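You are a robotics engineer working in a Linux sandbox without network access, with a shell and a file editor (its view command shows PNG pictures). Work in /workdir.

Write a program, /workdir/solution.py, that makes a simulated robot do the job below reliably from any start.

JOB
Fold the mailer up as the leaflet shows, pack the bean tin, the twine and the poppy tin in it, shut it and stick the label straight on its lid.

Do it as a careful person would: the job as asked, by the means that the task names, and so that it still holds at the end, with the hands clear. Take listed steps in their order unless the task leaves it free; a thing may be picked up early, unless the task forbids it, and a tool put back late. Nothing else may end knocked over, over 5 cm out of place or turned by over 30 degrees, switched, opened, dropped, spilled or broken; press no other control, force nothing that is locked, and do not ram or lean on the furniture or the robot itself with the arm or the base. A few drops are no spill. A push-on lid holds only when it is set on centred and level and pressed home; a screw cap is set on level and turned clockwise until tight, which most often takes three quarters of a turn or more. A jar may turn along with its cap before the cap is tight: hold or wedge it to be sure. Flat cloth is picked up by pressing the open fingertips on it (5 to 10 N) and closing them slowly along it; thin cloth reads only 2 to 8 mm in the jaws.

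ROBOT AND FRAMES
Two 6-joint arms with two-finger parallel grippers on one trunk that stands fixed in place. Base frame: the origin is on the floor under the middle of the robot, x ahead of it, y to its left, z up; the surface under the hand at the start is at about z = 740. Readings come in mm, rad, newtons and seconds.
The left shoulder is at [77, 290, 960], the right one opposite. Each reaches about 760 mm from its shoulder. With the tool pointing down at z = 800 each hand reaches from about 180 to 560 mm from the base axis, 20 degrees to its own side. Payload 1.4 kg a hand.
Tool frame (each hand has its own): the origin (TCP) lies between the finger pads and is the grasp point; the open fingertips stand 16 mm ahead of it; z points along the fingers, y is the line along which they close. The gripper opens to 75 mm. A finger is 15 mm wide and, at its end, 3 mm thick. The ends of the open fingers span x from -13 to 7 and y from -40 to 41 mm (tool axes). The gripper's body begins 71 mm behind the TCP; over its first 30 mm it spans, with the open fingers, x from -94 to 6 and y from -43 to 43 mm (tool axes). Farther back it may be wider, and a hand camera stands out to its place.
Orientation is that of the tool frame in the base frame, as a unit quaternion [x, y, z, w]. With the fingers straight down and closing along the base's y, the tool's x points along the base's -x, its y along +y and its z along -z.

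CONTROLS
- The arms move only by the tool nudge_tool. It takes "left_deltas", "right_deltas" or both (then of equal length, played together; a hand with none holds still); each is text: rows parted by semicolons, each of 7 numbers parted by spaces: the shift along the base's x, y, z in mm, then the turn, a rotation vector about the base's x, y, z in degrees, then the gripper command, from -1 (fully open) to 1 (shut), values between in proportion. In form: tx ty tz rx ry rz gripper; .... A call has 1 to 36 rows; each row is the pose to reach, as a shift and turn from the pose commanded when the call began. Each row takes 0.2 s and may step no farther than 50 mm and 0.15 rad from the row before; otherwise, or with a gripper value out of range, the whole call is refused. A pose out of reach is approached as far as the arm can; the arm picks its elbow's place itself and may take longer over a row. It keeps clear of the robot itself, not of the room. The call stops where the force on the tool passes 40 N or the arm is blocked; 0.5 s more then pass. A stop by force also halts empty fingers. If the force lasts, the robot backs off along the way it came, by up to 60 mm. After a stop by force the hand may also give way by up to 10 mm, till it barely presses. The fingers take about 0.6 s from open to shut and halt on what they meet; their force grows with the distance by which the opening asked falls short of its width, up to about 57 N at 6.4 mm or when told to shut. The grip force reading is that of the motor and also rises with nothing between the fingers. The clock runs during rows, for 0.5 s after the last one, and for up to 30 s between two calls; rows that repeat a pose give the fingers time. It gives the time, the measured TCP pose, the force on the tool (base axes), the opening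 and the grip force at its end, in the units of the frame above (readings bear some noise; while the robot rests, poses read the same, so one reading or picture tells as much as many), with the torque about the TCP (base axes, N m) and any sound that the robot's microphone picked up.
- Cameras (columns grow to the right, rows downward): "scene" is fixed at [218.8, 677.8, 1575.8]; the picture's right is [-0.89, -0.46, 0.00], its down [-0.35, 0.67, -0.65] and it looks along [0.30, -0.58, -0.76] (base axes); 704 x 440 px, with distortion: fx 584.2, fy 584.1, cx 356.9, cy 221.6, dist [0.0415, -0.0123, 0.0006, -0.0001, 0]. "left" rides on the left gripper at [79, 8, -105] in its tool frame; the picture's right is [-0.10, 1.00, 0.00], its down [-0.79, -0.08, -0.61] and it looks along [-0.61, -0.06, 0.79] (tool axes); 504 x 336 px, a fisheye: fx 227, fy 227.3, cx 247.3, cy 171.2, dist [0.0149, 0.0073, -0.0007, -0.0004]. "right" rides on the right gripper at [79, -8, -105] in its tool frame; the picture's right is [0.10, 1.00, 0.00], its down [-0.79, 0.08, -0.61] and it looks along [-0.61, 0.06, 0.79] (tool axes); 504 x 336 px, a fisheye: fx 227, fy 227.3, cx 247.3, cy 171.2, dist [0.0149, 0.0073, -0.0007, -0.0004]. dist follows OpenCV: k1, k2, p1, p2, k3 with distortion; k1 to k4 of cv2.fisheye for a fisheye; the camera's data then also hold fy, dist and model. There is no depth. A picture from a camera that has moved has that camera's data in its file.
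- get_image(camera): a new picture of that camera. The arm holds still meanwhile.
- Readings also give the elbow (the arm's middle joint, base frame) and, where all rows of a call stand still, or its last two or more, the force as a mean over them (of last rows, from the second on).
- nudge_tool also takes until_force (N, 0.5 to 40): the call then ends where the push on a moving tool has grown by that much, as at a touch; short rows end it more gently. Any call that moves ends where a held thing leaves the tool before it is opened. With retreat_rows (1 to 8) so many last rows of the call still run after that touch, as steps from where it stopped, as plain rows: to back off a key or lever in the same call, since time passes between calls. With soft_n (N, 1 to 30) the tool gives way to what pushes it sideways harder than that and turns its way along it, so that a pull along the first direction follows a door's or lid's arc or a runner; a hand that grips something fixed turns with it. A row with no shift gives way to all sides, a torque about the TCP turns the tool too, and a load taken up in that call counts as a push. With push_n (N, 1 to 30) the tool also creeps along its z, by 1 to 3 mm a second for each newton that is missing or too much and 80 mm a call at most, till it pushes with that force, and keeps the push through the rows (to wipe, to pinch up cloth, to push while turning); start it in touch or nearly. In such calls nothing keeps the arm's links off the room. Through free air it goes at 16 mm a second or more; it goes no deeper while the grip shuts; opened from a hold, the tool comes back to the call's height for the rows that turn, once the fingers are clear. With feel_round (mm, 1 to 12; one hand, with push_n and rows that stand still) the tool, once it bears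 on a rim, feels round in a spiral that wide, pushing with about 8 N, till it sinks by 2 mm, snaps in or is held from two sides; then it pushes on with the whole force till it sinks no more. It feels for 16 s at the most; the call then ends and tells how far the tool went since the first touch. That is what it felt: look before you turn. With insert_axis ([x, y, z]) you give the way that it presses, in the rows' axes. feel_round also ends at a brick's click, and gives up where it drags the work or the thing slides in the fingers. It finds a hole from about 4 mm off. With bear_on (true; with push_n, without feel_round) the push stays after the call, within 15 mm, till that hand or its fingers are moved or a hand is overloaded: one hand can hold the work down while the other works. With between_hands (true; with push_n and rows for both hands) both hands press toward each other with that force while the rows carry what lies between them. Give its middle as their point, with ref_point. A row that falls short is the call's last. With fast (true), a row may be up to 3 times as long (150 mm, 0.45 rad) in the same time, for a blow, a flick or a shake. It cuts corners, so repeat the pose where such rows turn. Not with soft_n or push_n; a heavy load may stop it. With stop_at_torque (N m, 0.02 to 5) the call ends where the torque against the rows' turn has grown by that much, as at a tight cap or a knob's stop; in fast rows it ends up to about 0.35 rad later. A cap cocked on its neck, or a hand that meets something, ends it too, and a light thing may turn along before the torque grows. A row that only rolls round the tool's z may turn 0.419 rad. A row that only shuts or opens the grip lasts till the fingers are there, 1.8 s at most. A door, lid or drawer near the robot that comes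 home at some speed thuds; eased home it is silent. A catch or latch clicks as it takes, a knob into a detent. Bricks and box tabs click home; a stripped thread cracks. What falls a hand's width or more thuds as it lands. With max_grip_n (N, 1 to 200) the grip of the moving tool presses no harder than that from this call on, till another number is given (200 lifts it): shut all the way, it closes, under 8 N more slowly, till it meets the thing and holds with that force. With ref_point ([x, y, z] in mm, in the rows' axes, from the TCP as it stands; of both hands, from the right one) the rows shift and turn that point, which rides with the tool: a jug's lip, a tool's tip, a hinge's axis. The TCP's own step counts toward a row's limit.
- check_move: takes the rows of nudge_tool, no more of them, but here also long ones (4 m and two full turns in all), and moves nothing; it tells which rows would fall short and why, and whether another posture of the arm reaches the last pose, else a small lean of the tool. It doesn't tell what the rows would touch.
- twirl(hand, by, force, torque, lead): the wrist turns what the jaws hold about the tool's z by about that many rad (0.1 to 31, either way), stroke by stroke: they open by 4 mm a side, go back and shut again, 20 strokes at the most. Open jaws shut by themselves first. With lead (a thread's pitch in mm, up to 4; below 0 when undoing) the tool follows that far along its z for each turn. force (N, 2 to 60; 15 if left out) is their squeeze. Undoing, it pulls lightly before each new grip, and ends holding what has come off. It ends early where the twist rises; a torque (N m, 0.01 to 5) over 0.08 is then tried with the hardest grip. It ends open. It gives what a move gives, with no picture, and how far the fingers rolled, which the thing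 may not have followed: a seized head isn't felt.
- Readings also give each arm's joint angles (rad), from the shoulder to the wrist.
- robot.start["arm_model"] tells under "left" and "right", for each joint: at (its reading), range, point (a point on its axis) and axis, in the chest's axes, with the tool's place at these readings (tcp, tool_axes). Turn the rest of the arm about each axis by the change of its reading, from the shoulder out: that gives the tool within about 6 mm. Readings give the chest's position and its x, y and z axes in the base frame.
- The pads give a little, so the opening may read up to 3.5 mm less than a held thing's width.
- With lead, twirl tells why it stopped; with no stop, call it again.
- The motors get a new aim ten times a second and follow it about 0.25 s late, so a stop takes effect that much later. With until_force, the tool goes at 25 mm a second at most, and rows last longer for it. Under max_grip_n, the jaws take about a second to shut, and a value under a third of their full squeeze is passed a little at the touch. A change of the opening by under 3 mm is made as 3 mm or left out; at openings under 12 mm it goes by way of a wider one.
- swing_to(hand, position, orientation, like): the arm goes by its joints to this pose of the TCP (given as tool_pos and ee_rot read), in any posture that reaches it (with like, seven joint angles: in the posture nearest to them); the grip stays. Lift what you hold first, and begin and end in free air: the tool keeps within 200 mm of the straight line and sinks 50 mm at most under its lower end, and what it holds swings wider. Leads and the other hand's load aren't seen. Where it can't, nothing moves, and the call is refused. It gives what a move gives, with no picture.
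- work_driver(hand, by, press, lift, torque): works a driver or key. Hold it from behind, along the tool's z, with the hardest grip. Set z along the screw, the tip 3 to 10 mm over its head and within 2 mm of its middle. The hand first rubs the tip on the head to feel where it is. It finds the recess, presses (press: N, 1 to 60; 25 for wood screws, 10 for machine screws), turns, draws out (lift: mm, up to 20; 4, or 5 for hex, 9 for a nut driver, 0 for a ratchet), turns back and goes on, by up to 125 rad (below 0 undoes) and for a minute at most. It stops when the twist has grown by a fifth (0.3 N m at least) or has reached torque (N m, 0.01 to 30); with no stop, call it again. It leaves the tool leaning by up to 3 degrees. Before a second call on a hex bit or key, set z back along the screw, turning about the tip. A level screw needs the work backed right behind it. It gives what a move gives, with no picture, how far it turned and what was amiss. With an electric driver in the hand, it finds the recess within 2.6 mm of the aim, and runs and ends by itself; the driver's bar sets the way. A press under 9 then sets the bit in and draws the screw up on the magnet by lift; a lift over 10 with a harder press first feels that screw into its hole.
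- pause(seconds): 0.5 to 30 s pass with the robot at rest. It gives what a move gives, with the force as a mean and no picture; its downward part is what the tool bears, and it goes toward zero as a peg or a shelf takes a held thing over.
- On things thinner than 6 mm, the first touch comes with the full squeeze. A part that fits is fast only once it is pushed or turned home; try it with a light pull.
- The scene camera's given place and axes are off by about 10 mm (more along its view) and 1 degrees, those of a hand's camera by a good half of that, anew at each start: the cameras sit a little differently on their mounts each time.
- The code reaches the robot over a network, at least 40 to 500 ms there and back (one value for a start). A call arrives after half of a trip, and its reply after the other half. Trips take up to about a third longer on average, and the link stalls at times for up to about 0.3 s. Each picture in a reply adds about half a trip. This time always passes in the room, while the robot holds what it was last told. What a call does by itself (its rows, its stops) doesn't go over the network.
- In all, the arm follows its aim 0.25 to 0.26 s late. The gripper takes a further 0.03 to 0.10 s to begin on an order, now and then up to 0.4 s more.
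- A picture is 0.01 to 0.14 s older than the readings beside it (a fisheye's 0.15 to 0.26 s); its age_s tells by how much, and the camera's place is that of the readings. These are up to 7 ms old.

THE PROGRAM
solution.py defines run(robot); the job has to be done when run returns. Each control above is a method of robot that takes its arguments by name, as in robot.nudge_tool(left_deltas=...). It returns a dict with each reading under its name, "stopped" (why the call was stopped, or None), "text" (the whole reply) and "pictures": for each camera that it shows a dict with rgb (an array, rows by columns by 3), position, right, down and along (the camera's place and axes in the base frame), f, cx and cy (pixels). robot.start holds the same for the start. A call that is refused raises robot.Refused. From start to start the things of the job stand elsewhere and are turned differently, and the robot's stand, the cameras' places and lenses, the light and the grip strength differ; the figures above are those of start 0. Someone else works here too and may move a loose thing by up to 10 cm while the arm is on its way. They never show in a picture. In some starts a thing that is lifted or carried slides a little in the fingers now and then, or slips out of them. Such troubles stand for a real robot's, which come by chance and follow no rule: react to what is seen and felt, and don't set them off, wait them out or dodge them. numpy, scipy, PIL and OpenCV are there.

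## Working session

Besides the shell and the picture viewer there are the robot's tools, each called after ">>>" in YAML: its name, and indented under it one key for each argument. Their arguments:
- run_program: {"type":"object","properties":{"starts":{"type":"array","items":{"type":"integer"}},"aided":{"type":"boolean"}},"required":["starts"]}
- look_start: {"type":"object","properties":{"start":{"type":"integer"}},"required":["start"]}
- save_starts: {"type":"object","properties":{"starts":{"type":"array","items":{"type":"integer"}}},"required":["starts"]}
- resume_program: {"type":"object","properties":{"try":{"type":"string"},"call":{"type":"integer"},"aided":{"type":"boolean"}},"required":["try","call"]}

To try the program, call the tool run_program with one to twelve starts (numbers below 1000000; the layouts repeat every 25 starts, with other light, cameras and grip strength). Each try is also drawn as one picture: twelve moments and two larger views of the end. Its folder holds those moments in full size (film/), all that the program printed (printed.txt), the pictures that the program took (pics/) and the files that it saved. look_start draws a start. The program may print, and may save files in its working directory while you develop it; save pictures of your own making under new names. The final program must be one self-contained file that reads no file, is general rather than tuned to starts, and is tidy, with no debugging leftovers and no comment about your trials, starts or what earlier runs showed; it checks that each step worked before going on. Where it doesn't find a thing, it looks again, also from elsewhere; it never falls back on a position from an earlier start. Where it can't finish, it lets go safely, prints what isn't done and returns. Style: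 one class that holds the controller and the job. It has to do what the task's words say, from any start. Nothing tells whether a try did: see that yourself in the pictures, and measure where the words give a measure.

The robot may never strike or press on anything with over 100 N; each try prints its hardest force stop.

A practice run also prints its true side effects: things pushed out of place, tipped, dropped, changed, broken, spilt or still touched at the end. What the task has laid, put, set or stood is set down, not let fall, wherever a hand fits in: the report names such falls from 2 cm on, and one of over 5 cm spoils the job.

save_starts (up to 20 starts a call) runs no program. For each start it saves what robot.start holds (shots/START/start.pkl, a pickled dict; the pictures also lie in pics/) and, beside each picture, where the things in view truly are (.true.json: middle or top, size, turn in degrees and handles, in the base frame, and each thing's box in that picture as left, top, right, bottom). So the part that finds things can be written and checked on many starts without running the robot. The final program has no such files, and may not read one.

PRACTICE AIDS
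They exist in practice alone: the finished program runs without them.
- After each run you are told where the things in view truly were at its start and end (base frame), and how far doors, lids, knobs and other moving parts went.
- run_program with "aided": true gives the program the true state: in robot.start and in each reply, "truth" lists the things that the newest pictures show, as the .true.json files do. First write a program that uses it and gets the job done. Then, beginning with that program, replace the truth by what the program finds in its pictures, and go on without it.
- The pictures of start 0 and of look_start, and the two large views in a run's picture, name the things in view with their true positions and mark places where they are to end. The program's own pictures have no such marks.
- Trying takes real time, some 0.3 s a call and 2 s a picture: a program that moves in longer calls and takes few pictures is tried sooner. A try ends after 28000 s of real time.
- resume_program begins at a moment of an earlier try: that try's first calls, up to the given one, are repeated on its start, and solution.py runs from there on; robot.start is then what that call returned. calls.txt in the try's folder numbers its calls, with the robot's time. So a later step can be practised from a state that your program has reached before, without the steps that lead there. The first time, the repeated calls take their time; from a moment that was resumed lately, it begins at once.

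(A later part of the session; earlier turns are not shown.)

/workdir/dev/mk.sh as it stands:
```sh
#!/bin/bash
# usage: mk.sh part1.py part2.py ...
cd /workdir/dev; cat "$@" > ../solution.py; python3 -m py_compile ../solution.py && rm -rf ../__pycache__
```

```bash
cd /workdir/src; cat hooks.py mk.sh show.sh off.py; cat p2_vision.py
```

```text
# ================================================================ DEV ONLY
import pickle, glob, os, time, threading, _thread, traceback
np.set_printoptions(precision=1, suppress=True, linewidth=200)
def dbg(*a):
    with open('dbg.txt', 'a') as f: print(*a, file=f)
def watchdog(sec):
    def stop():
        _thread.interrupt_main(); time.sleep(30); os._exit(1)
    t = threading.Timer(sec, stop); t.daemon = True; t.start()
TRUE = {'front wall': 'front', 'back wall': 'back', 'lid': 'lid', 'tuck flap': 'tuck'}
for _h in HANDS:
    TRUE.update({f'{_h} {a}': f'{_h} {b}' for a, b in (('front ear', 'front_ear'), ('back ear', 'back_ear'), ('lid wing', 'wing'), ('outer wall', 'outer'), ('wall top', 'top'), ('inner wall', 'inner'))})
def short(k): return k.replace('left ', 'L').replace('right ', 'R').replace('front_ear', 'fe').replace('back_ear', 'be')
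class Spy:
    def __init__(s, robot, n): s.robot = robot; s.n = n; s.Refused = robot.Refused; s.start = robot.start; s.job = None; s.pics = 0
    def __getattr__(s, k):
        f = getattr(s.robot, k)
        def g(**kw):
            s.n += 1; r = f(**kw); s.job.note(r); s.pics += k == 'get_image'
            ex = [l for l in r['text'].split('\n') if not l.startswith(('time', 'left_', 'right_', 'chest', 'left joints', 'right joints', 'stops so', 'picture', 'truth'))]
            if k != 'get_image' and (ex or r['stopped']): dbg('   >>', s.n, str(ex)[:260])
            return r
        return g
class Dev(MailerJob):
    verbose = True; detail = ('prise',); correct = True
    def __init__(s, robot):
        s.truth = {}; s.fresh = {}; s.said = {}; s.gauge = None; s.views = []; s.looks = []; s.note(robot.start)
        super().__init__(Spy(robot, 0)); s.robot.job = s
    def __getstate__(s): return {k: v for k, v in s.__dict__.items() if k not in ('robot', 'views', 'looks', 'reading')}
    def keep(s, name=None):
        s.calls = s.robot.n; os.makedirs('st', exist_ok=True); pickle.dump(s.__getstate__(), open(f'st/{name or s.calls}.pkl', 'wb'))
    def mark(s, name): s.keep(name); dbg('MARK', name, 'call', s.robot.n, 'real %.0f' % (time.time() - T0))
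    def note(s, r):
        T = {t['name']: t for t in r.get('truth', [])}; s.truth.update(T); s.fresh = {TRUE[k[7:]]: t['now'] for k, t in T.items() if k[7:] in TRUE}
        m = T.get('mailer')
        if m:
            B = yawed(m['yaw'] + 90)
            for w, kids in (('back', ('lid', 'left back ear', 'right back ear')), ('front', ('left front ear', 'right front ear'))):
                for k in kids:
                    t = T.get('mailer ' + k)
                    if t and w not in s.fresh and m['tilt'] < 3:
                        if k == 'lid': v = B.T @ (np.array(t['pivot']) - m['centre']) - [61.3, 0, 0]
                        else: v = B.T @ t['axis']; v = v * np.sign(v[2] + 1e-6) * [1 if w == 'back' else -1, 1, 1]
                        if v[2] > 0.1: s.fresh[w] = np.degrees(np.arctan2(v[2], v[0]))
            s.fresh.update(x=m['centre'][0], y=m['centre'][1], yaw=wrapped(m['yaw'] + 90), tilt=m['tilt'])
            if s.gauge is not None:
                p = s.mine(m['centre']); s.fresh.update(x=p[0], y=p[1], yaw=s.fresh['yaw'] + s.gauge[2])
    def mine(s, p): return yawed(s.gauge[2]) @ (np.array(p, float) - s.gauge[0]) + s.gauge[1] if s.gauge is not None else np.array(p, float)
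    def changes(s):
        a = {k: round(v) for k, v in s.fresh.items() if abs(v - s.said.get(k, 0)) > 1.6}; s.said.update(a)
        return ' '.join('%s=%d' % (short(k), v) for k, v in a.items())
    def play(s, hand, plan, **o):
        ok = super().play(hand, plan, **o); s.keep(); tag = [f.name for f in traceback.extract_stack() if f.name not in ('play', 'glide', 'move', 'sweep', 'travel', 'fly', '<lambda>', '<genexpr>', 'insist')][-1]
        if s.verbose and tag not in ('calibrate_hand', 'go_aside'):
            c = s.changes(); axes = s.site(hand)[1]; e = axes.T @ (s.pose(hand)[0] - s.arms[hand].goal[0])
            if c or tag in s.detail or not (tag in ('look', 'rise') or np.linalg.norm(e) < 7):
                dbg(s.robot.n, tag, hand[0], np.round(s.where(hand)), 'err', np.round(e), 'op %.0f' % s.opening(hand), *(['tilt %.1f gf %.0f' % (np.degrees(np.arcsin(s.pose(hand)[1][2, 1])), s.reading[hand + '_grip_force'])] if tag == 'prise' else []), c)
        if s.fresh.get('tilt', 0) > 50: raise RuntimeError('tipped')
        return ok
    def see(s, camera):
        v = super().see(camera); v.index = s.robot.pics - 1
        s.views.append(dict({k: getattr(v, k) for k in ('camera', 'lens', 'eye', 'axes', 'doubt', 'arms', 'given', 'index')}, cast=s.casts[camera], call=s.robot.n, fresh=dict(s.fresh), state=s.state.copy(),
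                            things={k: (s.mine(t['centre']), t['yaw'] + (s.gauge[2] if s.gauge else 0), t['tilt']) for k, t in s.truth.items() if k in (*GOODS, 'label')}))
        s.keep(); return v
    def learn(s, view):
        ok = super().learn(view)
        if not ok: dbg('  learn failed', s.robot.n, view.camera)
        return ok
    def calibrate(s, counts):
        v = super().calibrate(counts); m = s.truth.get('mailer')
        dbg('calibrated', {c: '%.1f' % np.mean([np.sum(s.misfit(k, s.calibration) ** 2) / 6 for k in s.sights if k.camera == c] or [0]) for c in UNKNOWNS}, s.state[[0, 1, 5]], m and (m['centre'], m['yaw'] + 90))
        for h in HANDS: dbg('   ', h, 'lag', s.arms[h].lag * 1e3, 'bias', s.arms[h].bias * 1e3, 'foot', s.errors(h)[30:33], 'cam', s.errors(h)[6:9])
        if m:
            a = np.array(s.truth['mailer left inner wall']['pivot']) - s.truth['mailer right inner wall']['pivot'] if all(f'mailer {h} inner wall' in s.truth for h in HANDS) else level(m['yaw'] + 180)
            yaw = heading(a) - 90; yaw = yaw if abs(wrapped(yaw - m['yaw'] - 90)) < 0.7 else m['yaw'] + 90
            s.gauge = np.r_[m['centre'][:2], 0], np.r_[s.state[:2], 0], wrapped(s.state[5] - yaw)
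        return v
    def survey_table(s, view): super().survey_table(view); dbg(s.table)
    def spot(s, view, name):
        f = super().spot(view, name); t = s.truth.get(name)
        dbg(s.robot.n, 'spot', name, view.camera, f and (f.place[:2], round(f.yaw), round(f.miss, 1)), 'err', f and t and ((f.place - s.mine(t['centre']))[:2], round(wrapped(f.yaw - t['yaw'] - (90 if name == 'label' else 0), 180)))); return f
    def estimate(s, views, unsure):
        fit = super().estimate(views, unsure); s.last = Record(found=fit.found, share=fit.share, spread=fit.spread)
        s.looks.append(dict(views=[v.index for v in views], unsure=unsure, prior=s.state.copy(), fit=fit.state.copy(), fresh=dict(s.fresh))); return fit
    def look(s, hand, stance=HIGH_VIEW, unsure=None):
        try: super().look(hand, stance, unsure)
        except RuntimeError as e:
            dbg('LOOK FAILED', e)
            if not (s.correct and s.fresh): raise
        true = {}
        for v in s.views[-3:]: true.update(v['fresh'])
        bad = {k: s.angle(k) - v for k, v in true.items() if k in SLOT and abs(s.angle(k) - v) > (1.4 if k in ('x', 'y', 'yaw') else 2.5 if k in (unsure or ()) or k in ('front', 'back') else 6)}
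        dbg(s.robot.n, 'LOOK', hand[0], '%d %.2f' % (s.last.found, s.last.share), ' '.join('%s=%.0f' % (short(k), s.angle(k)) for k in unsure or ()), '| off:', ' '.join('%s%+.0f' % (short(k), v) for k, v in bad.items()), '|', s.changes())
        if s.correct and true.get('tilt', 0) < 4: s.expect({k: true[k] for k, v in bad.items() if abs(v) > 4})
        s.keep()
    def stages(s):
        def wrap(name, f):
            def g(): f(); s.mark(f.__name__)
            return name, g
        L = super().stages(); names = [f.__name__ for _, f in L]
        return [wrap(*a) for a in L[names.index(s.first) if s.first else 0:names.index(s.final) + 1 if s.final else None]]
    def save(s): pickle.dump((s.views, s.looks), open('log.pkl', 'wb'))
def begin(robot, state=None):
    global T0; T0 = time.time()
    if state is None: return Dev(robot)
    run, name = state.split('/'); d = Dev.__new__(Dev); d.__dict__.update(pickle.load(open(glob.glob(f'/workdir/runs/{run}*/st/{name}.pkl')[0], 'rb')))
    d.views = []; d.looks = []; d.robot = Spy(robot, d.calls); d.robot.job = d; d.reading = robot.start; return d
def go(robot, state=None, first=None, final=None, limit=2400, extra=None):
    watchdog(limit); d = begin(robot, state); d.first = first; d.final = final
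    try: extra(d) if extra else d.work()
    except BaseException: dbg(traceback.format_exc()); print(traceback.format_exc()[-600:])
    dbg('END', d.robot.n, 'real %.0f' % (time.time() - T0)); d.save()
#!/bin/bash
# mk.sh            -> final program
# mk.sh 'go(robot,...)' -> dev program
cd /workdir/src; cat p1_math.py p2_vision.py p3a_tables.py p3_control.py p4_see.py p5_goods.py p6_fold.py $(ls p7*.py p8*.py 2>/dev/null) p9_end.py > job.py
if [ -z "$1" ]; then cp job.py ../solution.py; else (cat job.py hooks.py; [ -n "$2" ] && cat "$2"; echo "def run(robot): $1") > ../solution.py; fi
python3 -m py_compile ../solution.py && rm -rf ../__pycache__
#!/bin/bash
# show.sh RUN [from-pattern] [width]
for d in /workdir/runs/$1*; do echo == $(basename $d); sed 's/np.float64//g; s/array//g; s/\. / /g; s/\.\]/]/g; s/\[ */[/g; s/  */ /g' $d/dbg.txt | awk -v pat="${2:-.}" '$0~pat{p=1} p' | cut -c1-${3:-160}; done
import pickle,json,glob,time,sys
exec(open('/workdir/src/job.py').read())
np.set_printoptions(precision=1,suppress=True,linewidth=200)
class Fake:
    Refused=ValueError
    def __init__(s,start): s.start=start
    def get_image(s,camera): return s.start
# ---------------------------------------------------------------- pictures

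CARD_TINT = np.array([0.46, 0.21])      # logs of green over red and of green over blue, in white light
MAP_CORNER, MAP_CELL, MAP_SIZE = np.array([60., -620]), 4., (225, 320)


def project(view, points):
    lens = view.lens
    x, y, z = np.moveaxis((np.asarray(points, float) - view.eye) @ view.axes, -1, 0)
    k = lens['dist']
    if lens['model'] == 'fisheye':
        radius = np.hypot(x, y) + 1e-9
        angle = np.arctan2(radius, z)
        scale = angle * np.polyval([*k[3::-1], 1], angle ** 2) / radius
    else:
        z = np.maximum(z, 1e-6)
        scale = np.polyval([k[1], k[0], 1], np.minimum((x * x + y * y) / z ** 2, 2)) / z
    return np.stack([lens['cx'] + lens['f'] * x * scale, lens['cy'] + lens['fy'] * y * scale], -1)


def sight_lines(view, pixels):
    """Unit vectors from the camera through these pixels."""
    lens = view.lens
    x, y = (pixels[..., 0] - lens['cx']) / lens['f'], (pixels[..., 1] - lens['cy']) / lens['fy']
    fisheye = lens['model'] == 'fisheye'
    terms = [*lens['dist'][3 if fisheye else 1::-1], 1]
    seen = radius = np.hypot(x, y) + 1e-9
    for _ in range(5):
        radius = seen / np.polyval(terms, radius ** 2)
    angle = radius if fisheye else np.arctan(radius)
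    return np.stack([x * np.sin(angle) / seen, y * np.sin(angle) / seen, np.cos(angle)], -1) @ view.axes.T


def onto_level(view, lines, height=TABLE):
    """Where lines of sight meet a level plane (x and y)."""
    return view.eye[:2] + lines[..., :2] * (height - view.eye[2]) / np.minimum(lines[..., 2:], -1e-3)


def sample(image, pixels):
    flat = np.asarray(pixels, np.float32).reshape(len(pixels), -1, 2)
    return cv2.remap(image, flat, None, cv2.INTER_LINEAR).reshape(pixels.shape[:-1])


def tints(rgb):
    smooth = cv2.GaussianBlur(rgb.astype(np.float32), (0, 0), 0.7) + 4
    return smooth, np.log(smooth[..., 1:2] / smooth[..., ::2])


def colour_cast(rgb):
    """The camera's colour cast, from the green card."""
    smooth, tint = tints(rgb)
    card = (tint[..., 0] > 0.28) & (tint[..., 1] > 0) & (smooth[..., 1] > 70)
    return np.median(tint[card], axis=0) - CARD_TINT if card.sum() > 5000 else None


def colour_layers(rgb, cast):
    """Images that tell green card, wood and the rest apart."""
    smooth, tint = tints(rgb)
    over_red, over_blue = np.moveaxis(tint - cast, -1, 0).astype(np.float32)
    bright = smooth[..., 1]
    green = (over_red > 0.22) & (over_blue > 0.07) & (bright > 22)
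    wood = (over_red < -0.05) & (over_red > -0.35) & (over_blue > 0.11) & (over_blue < 0.6) & (bright > 35)
    return dict(over_red=over_red, over_blue=over_blue, bright=bright, green=green, wood=wood,
                excess=bright * (1 - np.exp(-over_red)))


def map_points():
    cells = np.stack(np.indices(MAP_SIZE), -1) * MAP_CELL + MAP_CORNER
    return np.dstack([cells, np.full(MAP_SIZE, TABLE)])


def drawn(outlines):
    """A map of the table with these outlines filled in."""
    image = np.zeros(MAP_SIZE, np.uint8)
    for outline in outlines:
        cells = (np.asarray(outline)[:, :2] - MAP_CORNER) / MAP_CELL
        cv2.fillPoly(image, [np.round(cells[:, ::-1] * 16).clip(-3e4, 3e4).astype(np.int32)], 1, shift=4)
    return image


def from_above(view, layer):
    return sample(np.float32(layer), project(view, map_points()))


# ---------------------------------------------------------------- fitting the mailer to pictures

def edge_marks(spacing=7):
    """Points along all panel edges: their panel, place in the flat blank and direction."""
    parts, places, directions = [], [], []
    for part, (*_, outline) in enumerate(PANELS.values()):
        corners = np.array([(x, y, 0) for x, y in outline])
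        for start, end in zip(corners, np.roll(corners, -1, axis=0)):
            count = int(np.linalg.norm(end - start) // spacing)
            parts += [part] * count
            places += [start + (end - start) * (k + 0.5) / count for k in range(count)]
            directions += [unit(end - start)] * count
    return np.array(parts), np.array(places), np.array(directions)


def blank_raster():
    """Which panel each square millimetre of the flat blank belongs to, as a bit."""
    raster = np.zeros((480, 520), np.int32)
    for part, (*_, outline) in enumerate(PANELS.values()):
        filled = cv2.fillPoly(np.zeros(raster.shape, np.uint8),
                              [np.int32(np.round((np.array(outline) + RASTER_ZERO)[:, ::-1] * 16))], 1, shift=4)
        raster |= filled.astype(np.int32) << part
    return raster


def carried_by():
    """[panel, crease]: whether folding that crease moves that panel."""
    table = np.eye(len(PARTS), dtype=bool)
    for part, parent in enumerate(PARENTS):
        if parent is not None:
            table[part] |= table[parent]
    return table


RASTER_ZERO = np.array([145, 260])
MARK_PARTS, MARK_PLACES, MARK_DIRECTIONS = edge_marks()
RASTER, CARRIED = blank_raster(), carried_by()


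def depths(frames, eye, lines):
    """[panel, line]: how far along each line of sight each panel is met (inf: not at all)."""
    turns, shifts = frames
    start = np.einsum('kij,ki->kj', turns, eye - shifts)[:, None]
    along = lines @ turns
    depth = -start[..., 2] / (along[..., 2] + 1e-12)
    cells = np.clip(start[..., :2] + depth[..., None] * along[..., :2] + RASTER_ZERO + 0.5,
                    0, np.array(RASTER.shape) - 1).astype(int)
    hit = RASTER[cells[..., 0], cells[..., 1]] >> np.arange(len(PARTS))[:, None] & 1
    return np.where((hit > 0) & (depth > 0), depth, np.inf)


def unhidden(view, lines, distances):
    """Whether things this far along the lines of sight are clear of the arms."""
    offsets = view.arms[:, :3] - view.eye
    along = lines @ offsets.T
    aside = (offsets ** 2).sum(1) - along ** 2
    return ~((aside < view.arms[:, 3] ** 2) & (along > 0) & (along < np.reshape(distances, (-1, 1)))).any(1)


def silhouette(view, frames):
    """Edge marks on the mailer's outline as this camera sees it, with their outward normals in the picture."""
    turns, shifts = frames[0][MARK_PARTS], frames[1][MARK_PARTS]
    middle = np.einsum('nij,nj->ni', turns, MARK_PLACES) + shifts
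    facing = np.sign(((view.eye - middle) * turns[..., 2]).sum(1, keepdims=True))
    points = middle + facing * turns[..., 2] * CARD / 2
    pixels = project(view, middle)
    tangents = project(view, middle + np.einsum('nij,nj->ni', turns, MARK_DIRECTIONS)) - pixels
    normals = tangents[:, ::-1] * [1, -1] / (np.linalg.norm(tangents, axis=1, keepdims=True) + 1e-9)
    ahead, behind = (np.isfinite(depths(frames, view.eye, sight_lines(view, pixels + normals * k))).any(0)
                     for k in (2.5, -2.5))
    distances = np.linalg.norm(middle - view.eye, axis=1)
    keep = ((ahead != behind) & (sample(view.usable, pixels) > 0.99)
            & unhidden(view, (middle - view.eye) / distances[:, None], distances))
    return MARK_PARTS[keep], points[keep], np.where(ahead[:, None], -normals, normals)[keep]


def edge_offsets(view, pixels, normals, reach):
    """How far along each normal the green ends, and how far that edge is trusted."""
    offsets = np.arange(-reach - 3, reach + 3.01, 0.5)
    line = pixels[:, None] + offsets[:, None] * normals[:, None]
    over_red, excess = sample(view.over_red, line), sample(view.excess, line)
    fall = excess[:, 4:-8] - excess[:, 8:-4]
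    score = np.where((over_red[:, :-12] > 0.24) & (over_red[:, 12:] < 0.12), fall, 0)
    best = (score * (1 - 0.3 * np.abs(offsets[6:-6]) / reach)).argmax(1).clip(1, fall.shape[1] - 2)
    rows = np.arange(len(best))
    before, peak, after = fall[rows, best - 1], fall[rows, best], fall[rows, best + 1]
    fine = np.clip((before - after) / (2 * (before + after - 2 * peak) - 1e-9), -1, 1)
    trust = np.where(over_red[rows, best + 12] < -0.05, 1, 0.25) * (score[rows, best] > 0)
    return offsets[6:-6][best] + fine / 2, trust


def corrected(view, change):
    """The view with its camera shifted (mm) and turned (rad)."""
    return Record(**{**vars(view), 'eye': view.eye + change[:3], 'axes': rotation(change[3:]) @ view.axes})


def fit_edges(views, state, spread, reaches):
    """Fit the state (known to within spread) and each camera's pose to the edges of the green card."""
    size = len(state)
    scale = np.concatenate([spread, *(np.repeat(view.doubt, 3) for view in views)])
    solution = np.zeros(len(scale))
    for reach in reaches:
        change = solution * scale
        frames = panel_frames(state + change[:size])
        axes = np.einsum('kij,kj->ki', frames[0], CREASE_AXES)
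        pivots = np.einsum('kij,kj->ki', frames[0], CREASE_POINTS) + frames[1]
        blocks, misses, trusts = [], [], []
        for k, view in enumerate(views):
            own = slice(size + 6 * k, size + 6 * k + 6)
            view = corrected(view, change[own])
            parts, points, normals = silhouette(view, frames)
            if len(parts) == 0:
                continue
            pixels = project(view, points)
            miss, trust = edge_offsets(view, pixels, normals, reach)
            slope = np.column_stack([((project(view, points + step) - pixels) * normals).sum(1) for step in np.eye(3)])
            block = np.zeros((len(parts), len(scale)))
            block[:, :3] = slope
            block[:, 3:6] = np.radians(np.cross(points - state[:3], slope) @ yawed(state[5]))
            block[:, 6:size] = np.radians((np.cross(points[:, None] - pivots, slope[:, None]) * axes).sum(2)) * CARRIED[parts]
            block[:, own] = -np.hstack([slope, np.cross(points - view.eye, slope)])
            blocks.append(block * scale), misses.append(miss), trusts.append(trust)
        if not blocks:
            return Record(state=state, found=0, share=0, spread=spread)
        block, miss, trust = np.vstack(blocks), np.concatenate(misses), np.concatenate(trusts)
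        move, noise = np.zeros(len(scale)), max(1, reach / 4)
        for _ in range(4):
            weight = trust / (1 + ((miss - block @ move) / noise) ** 2) ** 2 / noise ** 2
            normal = block.T @ (block * weight[:, None]) + np.eye(len(scale))
            move = np.linalg.solve(normal, block.T @ (weight * miss) - solution)
        solution += move
    found = int(((trust > 0) & (np.abs(miss - block @ move) < 1.5)).sum())
    change, covariance = solution * scale, np.linalg.inv(normal) * np.outer(scale, scale)
    return Record(state=state + change[:size], spread=np.sqrt(np.diag(covariance))[:size], found=found,
                  share=found / len(miss), camera=change[size:size + 6], camera_cover=covariance[size:size + 6, size:size + 6])


def green_votes(view):
    """1 where a picture shows card, -1 where it shows the table, near 0 where something else may hide either."""
    return np.where(view.green, 1, np.where(view.wood, -1, -0.25 * (view.bright > 90))) * view.usable


def best_state(views, candidates):
    """The candidate whose silhouette covers the green best."""
    scores = np.zeros(len(candidates))
    frames = [panel_frames(state) for state in candidates]
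    corners = np.vstack([np.vstack(panel_outlines(state)) for state in candidates])
    for view in views:
        pixels = project(view, corners)
        low, high = (np.clip(bound, 0, view.bright.shape[::-1]).astype(int) for bound in (pixels.min(0) - 15, pixels.max(0) + 15))
        grid = np.stack(np.meshgrid(*(np.arange(a, b, 4) for a, b in zip(low, high))), -1).reshape(-1, 2)
        votes, lines = green_votes(view)[grid[:, 1], grid[:, 0]], sight_lines(view, grid)
        keep = (votes != 0) & ((votes > 0) | unhidden(view, lines, np.inf))
        scores += [np.isfinite(depths(frame, view.eye, lines[keep])).any(0) @ votes[keep] for frame in frames]
    return candidates[int(scores.argmax())]


def search_table(view, state, yaws):
    """The state moved to wherever on the table its silhouette matches the green best."""
    votes, best = np.pad(from_above(view, green_votes(view)), 60), (-np.inf, state)
    for yaw in yaws:
        trial = state.copy()
        trial[5] += yaw
        shadow = drawn(onto_level(view, outline - view.eye) for outline in panel_outlines(trial))
        column, row, width, height = cv2.boundingRect(shadow)
        if width > 0:
            match = cv2.matchTemplate(votes, np.float32(shadow[row:row + height, column:column + width]), cv2.TM_CCORR)
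            trial[:2] += (np.array(np.unravel_index(match.argmax(), match.shape)) - 60 - [row, column]) * MAP_CELL
            best = max(best, (match.max(), trial), key=lambda pair: pair[0])
    return best[1]


# ---------------------------------------------------------------- the goods and the label

TIN = np.array([(x, y, z) for x in (-35, 35) for y in (-24, 24) for z in (10, 16)], float)      # its coloured lid
REEL = np.array([(*level(angle)[:2] * 27, z) for angle in range(0, 360, 15) for z in (2, 17)])
GOODS = {'bean tin': TIN, 'twine': REEL, 'poppy tin': TIN}
LABEL_LENGTH, LABEL_WIDTH, FEEDER_HEIGHT = 91., 110., 75.
LABEL = np.array([(x * LABEL_LENGTH / 2, y * LABEL_WIDTH / 2, FEEDER_HEIGHT) for x in (-1, 1) for y in (-1, 1)])
FEEDER = np.array([(x, y, 0.) for x, y in oblong(-46, 96, -60, 60)])       # with the label, about its middle
COMPASS = np.array([level(angle)[:2] for angle in range(0, 360, 8)])


def colour_of(view, name):
    """The pixels that may have the colour of a thing, and those that surely have."""
    red, blue = view.over_red, view.over_blue
    if name == 'bean tin':
        strength = -(red + 0.6 * blue) / 0.13 * (blue > -0.12)
    elif name == 'poppy tin':
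        strength = -blue / 0.1 * (red < -0.02)
    elif name == 'twine':
        strength = red / 0.18 * (blue > 0.12)
    else:
        strength = 2. * ((np.abs(red) < 0.1) & (np.abs(blue) < 0.1) & (view.bright > 140) | (view.bright > 240))
    strength = strength * (view.bright > 18) * view.usable
    return strength > 1, strength > 1.9


def blobs(mask, sure):
    """The border pixels of each patch in a mask that has sure pixels; small gaps do not part a patch."""
    mask, square = np.uint8(mask), np.ones((3, 3), np.uint8)
    patches = cv2.connectedComponents(cv2.dilate(mask, square))[1]
    rows, columns = np.nonzero(mask - cv2.erode(mask, square))
    borders = [np.c_[columns, rows][patches[rows, columns] == k] for k in np.flatnonzero(np.bincount(patches[sure]) > 15)]
    return [border.astype(float) for border in borders if len(border) > 35]


def fit_shape(view, contour, shape):
    """Place and yaw of a convex shape on the table that fills a contour, and by how much it misses."""
    height = TABLE + shape[:, 2].max()
    outline = onto_level(view, sight_lines(view, contour), height)
    extents = (outline @ COMPASS.T).max(0)
    place, yaw = np.r_[(outline.min(0) + outline.max(0)) / 2, TABLE], 0
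    for span in (90, 8, 1.5):
        trials = []
        for angle in yaw + np.linspace(-span, span, 19):
            corners = onto_level(view, place + shape @ yawed(angle).T - view.eye, height)
            gaps = extents - (corners @ COMPASS.T).max(0)
            shift = 2 * gaps @ COMPASS / len(COMPASS)
            trials.append((np.std(gaps - COMPASS @ shift), angle, gaps.mean(), shift))
        miss, yaw, excess, shift = min(trials, key=lambda trial: trial[0])
        place[:2] += shift
    return Record(place=place, yaw=wrapped(yaw, 180), miss=np.hypot(miss, excess / 2))
```

```bash
cd /workdir/dev; cat box.py; cat ops.py | sed -n '1,400p'
```

```text
OTHER={'left':'right','right':'left'}
def own(v): return v if np.ndim(v)==2 else lean(v[0],-v[1],v[2])
class Counter:
    def __init__(s,robot,n): s.robot=robot; s.n=n; s.Refused=robot.Refused; s.start=robot.start
    def __getattr__(s,k):
        f=getattr(s.robot,k)
        def g(**kw):
            s.n+=1; return f(**kw)
        return g
class Box(Ctl):
    def keep(s):
        s.calls=s.robot.n; pickle.dump(s.__getstate__(),open(f'state_{s.calls}.pkl','wb'))
    def mark(s,name):
        s.calls=s.robot.n; dbg('MARK',name,'call',s.calls); pickle.dump(s.__getstate__(),open(f'state_{name}.pkl','wb'))
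    def locate(s):
        T=s.truth; m=T['mailer']; s.c=np.array([m['centre'][0],m['centre'][1],741.5]); s.B=rz(D(m['yaw']+90)); 
    def way(s,h,at=None,lean_=None,gap=None,push=None,off=0,twist=(0,0,0),**kw):
        k=SIDE[h]; w=dict(kw)
        if lean_ is not None: s.lean[h]=lean_
        M=np.diag([1.,k,1]); w['R']=s.B@M@own(s.lean[h])@M
        if at is not None: w['p']=s.c+s.B@(np.array(at,float)*[1,k,1])-w['R'][:,1]*k*off
        if gap is not None: w['g']=1-2*gap/75
        if push is not None: w['F']=np.r_[s.B@M@push,k*s.B@M@twist]
        return w
    def mv(s,h,*steps,**kw):
        return s.do(h,*[s.way(h,**st) for st in steps],**kw)
    def fly(s,h,at,lean_,gap=None,off=0):
        if h in getattr(s,'lost',()):
            s.lost.discard(h); s.swing(h,*pose(s.r,h)); dbg('resync',h)
        w=s.way(h,at,lean_,gap,off=off); return s.to(h,w['p'],w['R'],w.get('g'))
    def firm(s,h,step,limit=4,gain=0.7):
        """a step with the extra push that the lag of the steps before has asked for"""
        w=s.way(h,**step); w['F']=w.get('F',np.zeros(6))+np.r_[s.extra,0,0,0]; s.do(h,w,dict(n=1))
        p,R,P,A=fk(h,s.q[h],True); J=np.cross(A,(p+R@TIP-P)/1000); C=J.T@(J/KP[:,None])
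        e=s.want[h][0]-s.now(h)[0]; e*=max(0,1-2/(np.linalg.norm(e)+1e-9))
        F=s.extra+gain*np.linalg.solve(C+np.eye(3)*1.5e-3,e/1000); s.extra=F*min(1,limit/(np.linalg.norm(F)+1e-9))
    def where(s,h):
        p,R=s.now(h); return s.B.T@(p-s.c)*[1,SIDE[h],1]
    def rise(s,h,z):
        p,R=s.want[h]; s.do(h,dict(F=[0,0,0]),dict(p=[p[0],p[1],s.c[2]+z],step=25))
    def note(s,r):
        T=r.get('truth',[]); m={t['name']:t for t in T}
        for w,kids in(('back',('lid','left back ear','right back ear')),('front',('left front ear','right front ear'))):
            for k in kids:
                t=m.get('mailer '+k)
                if t and 'mailer %s wall'%w not in m and hasattr(s,'B'):
                    if k=='lid': v=s.B.T@(t['pivot']-s.c)-[61.3,0,0]
                    else: v=s.B.T@t['axis']; v=v*np.sign(v[2]+1e-6)*[1 if w=='back' else -1,1,1]
                    if v[2]>0.1: m['mailer %s wall'%w]=u=dict(name='mailer %s wall'%w,now=np.degrees(np.arctan2(v[2],v[0]))); T.append(u)
        s.clicks=getattr(s,'clicks',0)+r.get('text','').count('click'); super().note(r)
    def say(s,tag,h=None):
        m={t['name']:t for t in s.r.get('truth',[])}
        a={k.replace('mailer ','').replace('left ','L').replace('right ','R').replace('wall','').replace('front ear','fe').replace('back ear','be').replace(' ',''):round(t['now']) for k,t in sorted(m.items()) if 'now' in t}
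        old=s.__dict__.setdefault('said',{}); a={k:v for k,v in a.items() if abs(v-old.get(k,0))>1.5}; old.update(a)
        b=m.get('mailer'); f=''; b=b and (*map(int,b['centre']),int(b['yaw']+90),b['tilt']); same=b==old.get('box'); old['box']=b
        if h: f='%s at %s err %s F %s op %.0f'%(h[0],np.round(s.where(h)),np.round(s.B.T@(s.now(h)[0]-s.want[h][0])*[1,SIDE[h],1]),np.round(s.r[h+'_force']),s.r[h+'_opening'])
        dbg(s.robot.n,'%.0fs'%s.r['time'],tag,f,' '.join('%s=%d'%kv for kv in a.items()),'' if same else b)
        if b and b[4]>40: raise RuntimeError('tipped')
    def upright(s,h,at,ahead=12,roll=0):
        k=SIDE[h]; p=s.c+s.B@[at[0],k*at[1],0]; u=s.B.T@unit([p[0]-60,p[1]-300*k,0])
        for t in range(0,40,2):
            v=(ahead+t*u[0],-k*t*u[1],roll); R=s.B@lean(v[0],-k*v[1],k*roll)
            if ik(h,p-R@TIP-[0,0,35],R)[1]>0.1: break
        return v
    def hold(s,h,at,lean_=None,force=11,gap=0,z=60):
        lean_=lean_ or s.upright(h,at)
        s.fly(h,(*at,z),lean_,gap); s.mv(h,S((*at,12),step=20),S((*at,3),step=4),S(push=(0,0,-force),n=3))
def S(at=None,lean_=None,**kw): return dict(at=at,lean_=lean_,**kw)
def on(name,ang,x,y,n=0):
    R,t=frames(ang)[name]; return R@[x,y,n]+t
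def begin(robot,state=None,cal='004_start1'):
    if state is None:
        d=Box(Counter(robot,0),{h:pickle.load(open(f'/workdir/dev/cal_{cal}_{h}.pkl','rb')) for h in HANDS}); d.lean={h:(0,0,0) for h in HANDS}; d.locate()
    else:
        import glob
        run,name=state.split('/'); d=Box.__new__(Box); d.__dict__.update(pickle.load(open(glob.glob(f'/workdir/runs/{run}_*/state_{name}.pkl')[0],'rb')))
        d.robot=Counter(robot,d.calls); d.log=[]; d.r=robot.start
    return d
UP=np.array([0,0,1.])
def lift(d,*a,**k):
    for n in range(3):
        ok=lift1(d,*a,**k); d.locate()
        if ok: break
def lift1(d,h,edge,u,lean_,top,length,press=20,squeeze=12,stepwise=False,spare=7,moment=0.15,tag='lift'):
    """one finger outside the free edge, the other on the card; squeeze and turn about the crease"""
    u=np.r_[u,0.]; edge=np.r_[edge,0.]; axis=np.cross(UP,u); R0=own(lean_); turn=lambda a:rv(axis*D(a))
    def load(a,arm,force,m=0):
        F=-force*unit(UP-0.3*turn(a)@R0[:,2]); return dict(push=F,twist=np.cross(turn(a)@u*arm/1000,F)+axis*m)
    def say(t):
        y=d.B.T@d.now(h)[1][:,1]*[1,SIDE[h],1]; a=-np.degrees(np.arcsin(y[2]*np.sign(y@u))); d.say('%s %s tilt %.1f gf %.0f'%(tag,t,a,d.r[h+'_grip_force']),h); return a
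    p=edge+u*(37.5-spare); d.fly(h,p+UP*45,turn(-3.3)@R0,75)
    d.mv(h,S(p+UP*22,step=10),S(p+UP*12,step=4)); p=p-0.5*(d.where(h)-p)*[1,1,0]
    d.mv(h,S(p-UP*3,step=3)); say('touch'); d.anchor(h)
    clear=37.5-(d.where(h)-edge)@u
    d.mv(h,S(**load(0,0,press/2),n=2),S(**load(0,22,press),n=3),S(gap=45,n=2),max_grip_n=squeeze+2); a0=say('closed %.0f'%clear)
    gap=d.r[h+'_opening']; d.anchor(h,True); arm=max(gap,length)-gap/2; foot=d.where(h)+turn(a0)@u*arm
    at=lambda a,**kw:S(foot-turn(a)@u*arm,turn(a)@R0,**load(a,arm,press*(1-a/220),moment),**kw)
    steps=[S(foot-turn(a0)@u*arm,turn(a0)@R0,**load(a0,arm*0.8,press),n=2,gap=gap-15),at(3,n=3),*[at(a) for a in np.linspace(8,top,int(top/5))],S(n=2)]
    if stepwise:
        for k in range(0,len(steps),2): d.mv(h,*steps[k:k+2],max_grip_n=squeeze); say(k)
    else: d.mv(h,*steps,max_grip_n=squeeze); say('top')
    ok=d.r[h+'_grip_force']>3
    d.mv(h,S(gap=75),max_grip_n=200)
    d.mv(h,S(push=(0,0,0),n=2),S(foot-turn(top)@u*arm+UP*25),S(foot-u*arm+UP*110,R0,step=25)); say('off'); return ok
def drag(d,h,x,y,angle=0,at=(0,20),press=9):
    k=SIDE[h]; v=d.upright(h,at,6); d.fly(h,(*at,40),v,70); d.mv(h,S((*at,10),step=15),S((*at,-3),step=4),S(push=(0,0,-press),n=3))
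    p,R=d.want[h]; B=rz(D(angle)); c=np.array([x,y,d.c[2]]); q=c+B@d.B.T@(p-d.c); F=unit(q-p+1e-9)*press*0.35-UP*press
    d.do(h,dict(F=F,n=2),dict(p=q,R=B@d.B.T@R,step=12),dict(F=-UP*press,n=2)); d.say('dragged',h)
    d.rise(h,50); d.locate()
def flaps_up(d):
    lift(d,'right',(-134.3,30),(1,0),(0,20,-90),48,73,tag='front')
    lift(d,'right',(0,249),(0,-1),(10,0,0),50,70.5,tag='rstrip')
    d.fly('right',(0,300,200),(0,0,0))
    lift(d,'left',(0,249),(0,-1),(10,0,0),50,70.5,tag='lstrip')
    d.fly('left',(0,300,200),(0,0,0))
    lift(d,'right',(131.4,123),(-1,0),(0,-5,-90),62,70,spare=6,tag='back')
    d.mark('flaps')
def normal(name,ang): return frames(ang)[name][0][:,2]
BACK=((20,27,(30,65,0)),(40,25,(25,68,10)),(60,20,(15,68,15)),(80,16,(10,62,10)),(100,13,(8,50,0)),(120,7,(0,35,0)))
PRESS=((130,170,7,(-5,25,0),1,1),(135,120,6,(-6,22,0),1.4,1.4),(136,80,6,(-6,22,0),2.2,2.2),(138,58,5,(-6,22,0),3,2),(152,58,4,(-3,18,0),5,0),(165,58,3,(0,12,0),7,0),(172,58,2,(0,12,0),10,0))
def back_wall(d,h):
    o=OTHER[h]; d.hold(o,(0,198),(8,12,0),18,55,z=90); d.locate(); d.say('held',o)
    def at(b,r,off,v,f=1,slide=0,**kw):
        R,t=frames(dict(back=b))['back']; return S(R@[61.3+r,62,-off]+t,v,push=R@[-slide,0,f],step=20,**kw)
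    d.fly(h,(200,250,150),(25,45,0),0); d.mv(h,S((262,135,62),(30,62,0),step=25),S((270,110,42),(30,65,0)),S((274,62,38))); d.say('under',h)
    for b,off,v in BACK: d.mv(h,at(b,215,off,v),S(n=1)); d.say(b,h)
    for p in PRESS: d.mv(h,at(*p),S(n=1)); d.say(p[:2],h)
    d.mv(h,S(n=3)); d.say('top',h)
    d.mv(h,at(165,58,3,(0,12,0),2),at(138,70,8,(-6,22,0),0),at(120,130,10,(-8,35,0),0),at(100,200,16,(5,50,0),0),at(80,230,25,(10,55,0),0),S((120,170,260),(15,45,0),step=25)); d.say('out',h)
    d.mark('back')
def front_wall(d,h,y=-35,v=(0,15,-80)):
    d.locate(); tip=lambda b:np.array([-61.3-73*np.cos(D(b)),y,73*np.sin(D(b))-18]) if b<80 else on('front',dict(front=b),-116.3,y,-1.5)
    gap=lambda b:np.interp(b,[90,130],[75,32]); pre=lambda b:np.interp(b,[40,80],[3,0]); f0=lambda b:np.interp(b,[130,172],[2.8,11])
    at=lambda b,f=1:S(tip(b),(np.interp(b,[75,135],[0,12]),*v[1:]),gap=gap(b),off=-gap(b)/2,push=f*(normal('front',dict(front=b))*f0(b)+[pre(b),0,0]))
    d.fly(h,(-60,150,200),(0,15,-40),75); d.fly(h,(-143,y,70),v,75,off=-37.5)
    d.mv(h,S((-143,y,15),off=-37.5),S((-143,y,5),off=-37.5,step=4)); d.say('front',h)
    d.mv(h,S((-131,y,5),off=-37.5,push=(4,0,0),n=4)); d.say('hook',h)
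    for b in(30,45,60,75,95,115,135,150,162,172): d.mv(h,at(b),S(n=1)); d.say(b,h)
    for k in range(3): d.mv(h,at(172,1.15),S(n=8)); d.say('top',h)
    d.mv(h,at(162,.3),*[S(tip(b),push=(0,0,0)) for b in(135,115,95,80)],S((-80,y,110),step=20)); d.say('out',h)
    d.fly(h,(-60,150,200),(0,15,-40)); d.mark('front')
def truth(d,name,default):
    t=d.truth.get('mailer '+name); return default if t is None else t['now']
EAR={'front':((0,6,(20,15,-90)),(30,9,(20,30,-90)),(60,11,(12,40,-85)),(90,10,(8,42,-80)),(120,9,(6,42,-80)),(145,8,(5,38,-80)),(160,8,(5,30,-80))),
     'back':((0,11,(0,50,10)),(30,8,(0,48,25)),(60,7,(10,45,35)),(90,6,(20,45,40)),(120,4,(25,48,40)),(145,5,(30,45,40)),(160,5,(35,42,40)))}
def ear(d,h,wall):
    d.locate(); w=truth(d,wall+' wall',82); name=wall[0]+'earL'; k=1 if wall=='back' else -1; T=EAR[wall]
    ang=lambda e:{wall:w,name:e}; r=lambda e:k*(61.3+np.interp(e,[30,120],[16,26]))
    at=lambda e,off,v,f=1.8,y=132,**kw:S(on(name,ang(e),r(e),y,-off),v,push=normal(name,ang(e))*f,**kw)
    e0=min(-5,truth(d,'%s %s ear'%(h,wall),-22)); T=((e0,*T[0][1:]),*T); v=T[0][2]
    start=on(name,ang(e0),r(0),132,-T[0][1]-(12 if k<0 else 20))
    d.fly(h,start+[0,70,50],v,0); d.mv(h,S(start+[0,45,5],step=15),S(start)); d.say(wall+' ear',h)
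    for t in T: d.mv(h,at(*t),S(n=1)); d.say(t[0],h)
    d.mv(h,S(n=5)); d.say('top',h)
    d.mv(h,*[at(*t,0) for t in T[-2:3:-1]]); p=on(name,ang(75),r(90),132,-16); d.mv(h,S(p),S(p-own(T[4][2])[:,2]*80,step=20),S((-30,200,170),(10,20,T[4][2][2]),step=30)); d.say('out',h)
def ears(d,h):
    o=OTHER[h]; d.fly(h,(-30,220,170),(10,20,0)); d.rise(o,100); d.hold(o,(-8,146),(15,20,0),16,50,z=100); d.say('held',o)
    ear(d,h,'front'); ear(d,h,'back'); d.mark('ears'+h[0])
def square(d,h):
    d.locate(); d.fly(h,(-60,150,200),(0,15,-40),0); d.fly(h,(-115,30,110),(0,15,-80))
    d.mv(h,S((-112,30,55)),S((-66,30,55),push=(1.5,0,0)),S(n=3)); d.say('front pushed',h)
    d.mv(h,S((-95,30,55),push=(0,0,0)),S((-95,30,120),step=20)); d.say('front',h)
    at=lambda b,off,v,f=1,y=62:S(on('back',dict(back=b),276,y,-off),v,push=normal('back',dict(back=b))*f,step=25)
    d.fly(h,(30,230,220),(15,45,0)); d.mv(h,at(50,25,(20,55,10),0,150),at(50,25,(20,66,10),0),at(*BACK[2]),at(*BACK[3]),at(*BACK[4]),S(n=3)); d.say('back pushed',h)
    d.mv(h,at(*BACK[3],0),at(65,20,(15,65,15),0),S(on('back',dict(back=65),300,150,-20),(15,50,10),step=25)); d.say('back',h)
    d.fly(h,(30,230,220),(15,45,0)); d.mark('square')
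def grip_wall(d,h,x=-15,force=12,z=45):
    d.fly(h,(x,95.5,115),(20,0,0),35); d.mv(h,S((x,95.5,z),step=12),S(gap=0,n=5),max_grip_n=200); d.say('wall gripped',h); d.anchor(h); d.mv(h,S(push=(0,0,-force),n=3))
def shift(d,h,x,y,angle=0):
    p,R=d.want[h]; B=rz(D(angle)); c=np.array([x,y,d.c[2]]); q=c+B@d.B.T@(p-d.c); F=d.F[h][:3].copy()
    d.do(h,dict(F=-UP*2,n=2),dict(p=q,R=B@d.B.T@R,step=12),dict(F=F,n=3)); d.say('shifted',h); d.locate()
def raise_strip(d,h,x=-12):
    up=lambda w,r=134:np.array([x,98.9+r*np.cos(D(w)),r*np.sin(D(w))]); tang=lambda w:np.array([0,-np.sin(D(w)),np.cos(D(w))])
    d.fly(h,(x,262,60),(5,35,0),0); d.mv(h,S((x,260,15)),S((x,258,3),step=4),S((x,240,3),push=(0,-2,0),n=4)); d.say('hook',h)
    d.mv(h,*[S(up(w),(5+w/9,35-w/9,0),push=tang(w)*.8+[0,-1*(w<30),0]) for w in(8,20,35,50,65,80,95,110)],S(n=3)); d.say('up',h)
    d.mv(h,*[S(up(w),push=(0,0,0),step=20) for w in(90,70,50)],S((x,230,90),(10,55,0),step=20)); d.say('rest',h); d.mark('raised'+h[0])
def wipe(d,h,x=-12,r0=15):
    def at(w,t,i,r,v,g,f,fr=0.5,off=2):
        R,p=frames(dict(outerL=w,topL=t,innerL=i))['innerL']; return S(R@[x,178.5+r,-off]+p,(np.interp(v,[25,55],[20,12]),v,0),gap=g,off=-g/2,push=f*(R[:,2]+fr*R[:,1]))
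    d.mv(h,at(43,1,25,r0,55,10,0,off=25)); d.say('ready',h)
    for a in((65,5,28,r0,55,30,0.5,0),(88,8,30,r0,55,60,1,0),(90,20,32,r0,55,70,4),(90,40,34,r0,55,70,5),(90,60,36,r0+2,55,70,5),(90,78,40,r0+8,48,65,4),(90,84,55,r0+16,32,48,3),(90,88,70,r0+24,14,33,2),(90,88,82,r0+30,3,22,1)):
        d.mv(h,at(*a),S(n=1)); d.say(a[:4],h)
def seat(d,h,x=-12):
    d.clicks=0
    for n in range(4):
        d.mv(h,S((x,95.5,32),(20,0,0),gap=0,push=(0,0,-3),n=6),max_grip_n=14); d.say('pinched',h)
        for st,f in((S((x,95.5,28),push=(0,0,-20),n=8),14),(S(n=6),200),(S(n=4),25),(S(n=4),12)):
            d.mv(h,st,max_grip_n=f); d.say('grip %d'%f,h)
            if d.clicks>1: break
        d.mv(h,S(push=(0,0,0),n=3),S(gap=30,n=4),max_grip_n=200); d.say('opened',h)
        if d.clicks: break
    d.mv(h,S((x-10,95.5,120),step=20)); d.say('out',h); d.mark('roll'+h[0])
def let_go(d,h,gap=35,z=125):
    d.mv(h,S(push=(0,0,0),n=2),S(gap=gap,n=3),max_grip_n=200); d.rise(h,z)
def pitched(yaw,pitch): return rz(yaw)@lean(pitch,0,0)
def G(gap): return 1-2*gap/75
def margin(h,p,R): return ik(h,np.array(p)-R@TIP,R)[1]
def fetch(d,h,name,goal):
    c=np.array(d.truth[name]['centre'],float); p=np.r_[c[:2],d.truth[name]['foot_top_z'][1]]; yaw=np.arctan2(p[1]-300*SIDE[h],p[0]-60)
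    for t in range(10,70,5):
        R=rz(yaw)@lean(t,0,-SIDE[h]*90)
        if margin(h,p-[0,0,10],R)>0.12: break
    d.to(h,p+UP*60,R,1); d.do(h,dict(p=p+UP*12),dict(p=p,step=4),dict(F=-UP*6,n=2)); d.rep(h,'fetch %d'%t)
    d.do(h,dict(p=np.r_[goal,p[2]],step=12),dict(F=[0,0,0],n=2),dict(p=np.r_[goal,p[2]+60])); d.pic('right'); dbg(d.truth[name]['centre'])
def pick(d,h,name,pitch,back=0):
    t=d.truth[name]; p=np.r_[t['centre'][:2],744.]
    yaws=D(t['yaw']+np.array([0,180])) if name!='twine' else D(np.arange(-90,91,15))
    R=max((pitched(y,pitch) for y in yaws),key=lambda R:min(margin(h,p,R),margin(h,p+UP*80,R))); dbg('margin',margin(h,p,R)); p+=unit(R[:,0]*[1,1,0])*back
    up=p+UP*130-unit([p[0]-60,p[1]-300*SIDE[h],0])*45; d.to(h,up,R,-1); d.do(h,dict(p=p+UP*45,step=25),dict(p=p+UP*15),dict(p=p,step=4),dict(g=1,n=6),max_grip_n=15); d.rep(h,'pick')
    d.do(h,dict(p=p+UP*40),dict(p=up,step=20)); d.rep(h,'lifted')
def place(d,h,at,R,gap,path=None):
    d.locate(); d.fly(h,(-50,250,160),R); d.fly(h,(min(at[0]-30,-5) if path is None else -10,at[1],135),R)
    d.mv(h,*(path or [S((at[0]-15,at[1],at[2]+45),step=15),S((at[0]-4,at[1],at[2]+12),step=6),S(at,step=3),S(push=(0,0,-2),n=3)])); d.say('set',h)
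    d.mv(h,S(gap=gap,n=4),S(push=(0,0,0)),S(np.array(at)-R[:,2]*40,step=8),S(np.array(at)-R[:,2]*140,step=20),max_grip_n=200); d.say('left',h); d.fly(h,(-50,250,160),R)
def goods(d):
    m=d.truth['mailer']; dbg([(k,np.round(rz(-D(m['yaw']+90))@(np.array(t['centre'])-m['centre'])),t['yaw'],t['tilt']) for k,t in d.truth.items() if k in('twine','bean tin','poppy tin')])
def pack(d,h='right',first=True):
    if first: pick(d,h,'bean tin',16); place(d,h,(27,30,14),ry(D(-20))@pitched(D(-90),16),55)
    pick(d,h,'twine',12); y=25
    place(d,h,(-16,y,4),pitched(0,12),64,[S((-12,y,45),step=15),S((-34,y,30),step=6),S((-33,y,4),step=4),S((-16,y,4),step=4),S(push=(0,0,-2),n=3)])
    pick(d,h,'poppy tin',12); place(d,h,(2,-40,3),pitched(0,12),57); d.fly(h,(0,60,170),(20,10,0)); d.pic(h); goods(d); d.fly(h,(-50,250,160),(10,20,0)); d.mark('packed')
TRAY=dict(front=90,back=89,outerL=90,outerR=90,topL=90,topR=90,innerL=90,innerR=90,fearL=90,fearR=90,bearL=90,bearR=90)
def grip_front(d,h,y=50,force=8):
    v=(0,15,-90); d.fly(h,(-90,200,160),v,35); d.fly(h,(-61,y,110),v); d.mv(h,S((-61,y,50),step=12),S(gap=0,n=5),max_grip_n=30); d.say('front gripped',h); d.anchor(h); d.mv(h,S(push=(0,0,-force),n=3))
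def wing(d,h,v=(5,60,-85)):
    d.locate(); base=dict(TRAY,back=truth(d,'back wall',89),lid=truth(d,'lid',0)); d.ang=base; d.skip=('wingL',)
    def at(w,r,gap,f=1.5,off=3):
        R,t=frames(dict(base,wingL=w))['wingL']; return S(R@[134.2+56,87.2+r,-off]+t,(np.interp(w,[25,110],[5,0]),np.interp(w,[25,110],[60,72]),np.interp(w,[25,110],[-85,-90])),gap=gap,off=-gap/2,push=f*R[:,2])
    d.fly(h,(0,250,160),(10,40,-75),75); d.fly(h,(90,185,130),v,75,off=-37.5); d.mv(h,at(0,48,75,0,25)); d.say('wing',h)
    for a in((0,50,75,1.5,6),(25,50,75,1.5,6),(50,50,75,1.5,5),(75,50,75),(100,48,75),(120,46,70),(140,44,50,1,2)): d.mv(h,at(*a),S(n=1)); d.say(a[0],h)
    p=on('lid',base,190,50,3); d.mv(h,S(p,gap=15,push=(0,0,0),n=4),S(gap=0,n=4),max_grip_n=20); d.say('pinched',h)
    d.mv(h,S(p-[12,0,0],gap=60,n=4),S(p+[-15,60,0],step=12),S(p+[-15,130,20],v,step=20),max_grip_n=200); d.fly(h,(0,250,160),(10,40,-75)); d.say('out',h); d.mark('wing'+h[0])
def tuck(d,h,top=102,y=15,s=30):
    d.locate(); base=dict(TRAY,wingL=95,wingR=95,back=truth(d,'back wall',89),lid=truth(d,'lid',0)); d.ang=base; d.skip=('tuck',); R0=own((0,35,-90))
    def at(t,out=0,f=4,**kw):
        a=dict(base,tuck=t,lid=np.interp(t,[65,top],[base['lid'],-14])); R=ry(D(90-base['back']-t-a['lid']))@R0; p=on('tuck',a,253.7+s,y); F=-UP*f
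        return S(p-R[:,2]*out,R,push=F,twist=np.cross(on('lid',a,253.7,y)-p,F)/1000,**kw)
    d.fly(h,(-20,220,290),(10,45,-85),45); d.mv(h,S((60,90,275),(0,45,-90),step=25),at(0,0,0,step=10),S(gap=0,n=5),max_grip_n=20); d.say('tuck gripped',h)
    for t in(0,20,45,70,90,top): d.mv(h,at(t),S(n=1)); d.say(t,h)
    d.mv(h,S(n=5),at(80,0,3),at(65,0,2),at(58,0,0),S(gap=45,n=3),at(58,80,0,step=20),max_grip_n=200); d.say('out',h); d.mark('tuck')
def shut(d,h,y=-14,bv=(-10,50,-30),brace=True):
    o=OTHER[h]; d.locate(); base=dict(TRAY,wingL=95,wingR=95,back=90); d.skip=('tuck','lid'); t0=truth(d,'tuck flap',52); l0=truth(d,'lid',0); tool=lambda a:ry(D(-a))@own((0,25,-90))
    def at(l,t,s,gap,a,f,fl=0,off=1.5,**kw):
        F=frames(dict(base,lid=l,tuck=t)); R,p=F['tuck']; L=F['lid'][0]
        return S(R@[253.7+s,y,-off]+p,tool(a),gap=gap,off=-gap/2,push=f*(R[:,2] if t>90 else -L[:,0])+fl*L[:,2],**kw)
    def say(t):
        if not d.truth: return d.say(t)
        R,p=frames(dict(base,lid=truth(d,'lid',0),tuck=truth(d,'tuck flap',0)))['tuck']; P,Q=d.now(h); m=d.truth['mailer']
        q=R.T@(rz(D(m['yaw']+90)).T@(P-Q[:,1]*d.r[h+'_opening']/2-np.r_[m['centre'][:2],741.5])-p); d.say('%s s=%.0f n=%.0f'%(t,q[0]-253.7,q[2]),h)
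    d.mv(h,at(l0,t0,42,64,15,0,0,45,step=25),at(l0,t0,42,64,12,0,0,8,step=8)); say('over'); d.extra=np.zeros(3)
    for a in((l0,t0+8,42,64,12,1),(l0+2,104,42,56,14,1.8),(l0+4,108,41,44,15,2,.7),(36,110,40,44,20,2,1.6),(45,112,40,44,25,2.2,2),(53,113,40,44,29,2.3,2.2),(60,113,40,44,33,2.3,2.2),(66,112,39,44,36,2.2,2.2)): d.firm(h,at(*a)); say('%s %s'%(a[:2],np.round(d.extra,1)))
    p=d.where(h); d.mv(h,S(push=(0,0,0),n=3),S(p-tool(36)[:,2]*50,gap=55))
    if brace: d.mv(o,S((95,80,80),push=(0,0,0),step=20)); d.fly(o,(30,230,150),(10,30,-30))
    d.rise(h,170); d.say('off',h); d.mark('entered')
def press_lid(d,h):
    d.locate(); base=dict(TRAY,back=91)
    def top(l,f,off=2,**kw): return S(on('lid',dict(base,lid=l),134.2+95,0,-off),(10,15,-90),gap=0,push=f*normal('lid',dict(base,lid=l)),**kw)
    d.mv(h,top(58,0,20))
    for a in((66,1.5),(75,2.5),(82,3),(89,4),(89,8),(89,14)): d.mv(h,top(*a,n=3),S(n=2)); d.say(a,h)
    d.mv(h,top(89,0,n=3),top(75,0),top(60,0,20)); d.say('off',h); d.fly(h,(-30,200,200),(10,20,-75)); d.mark('pressed')
```

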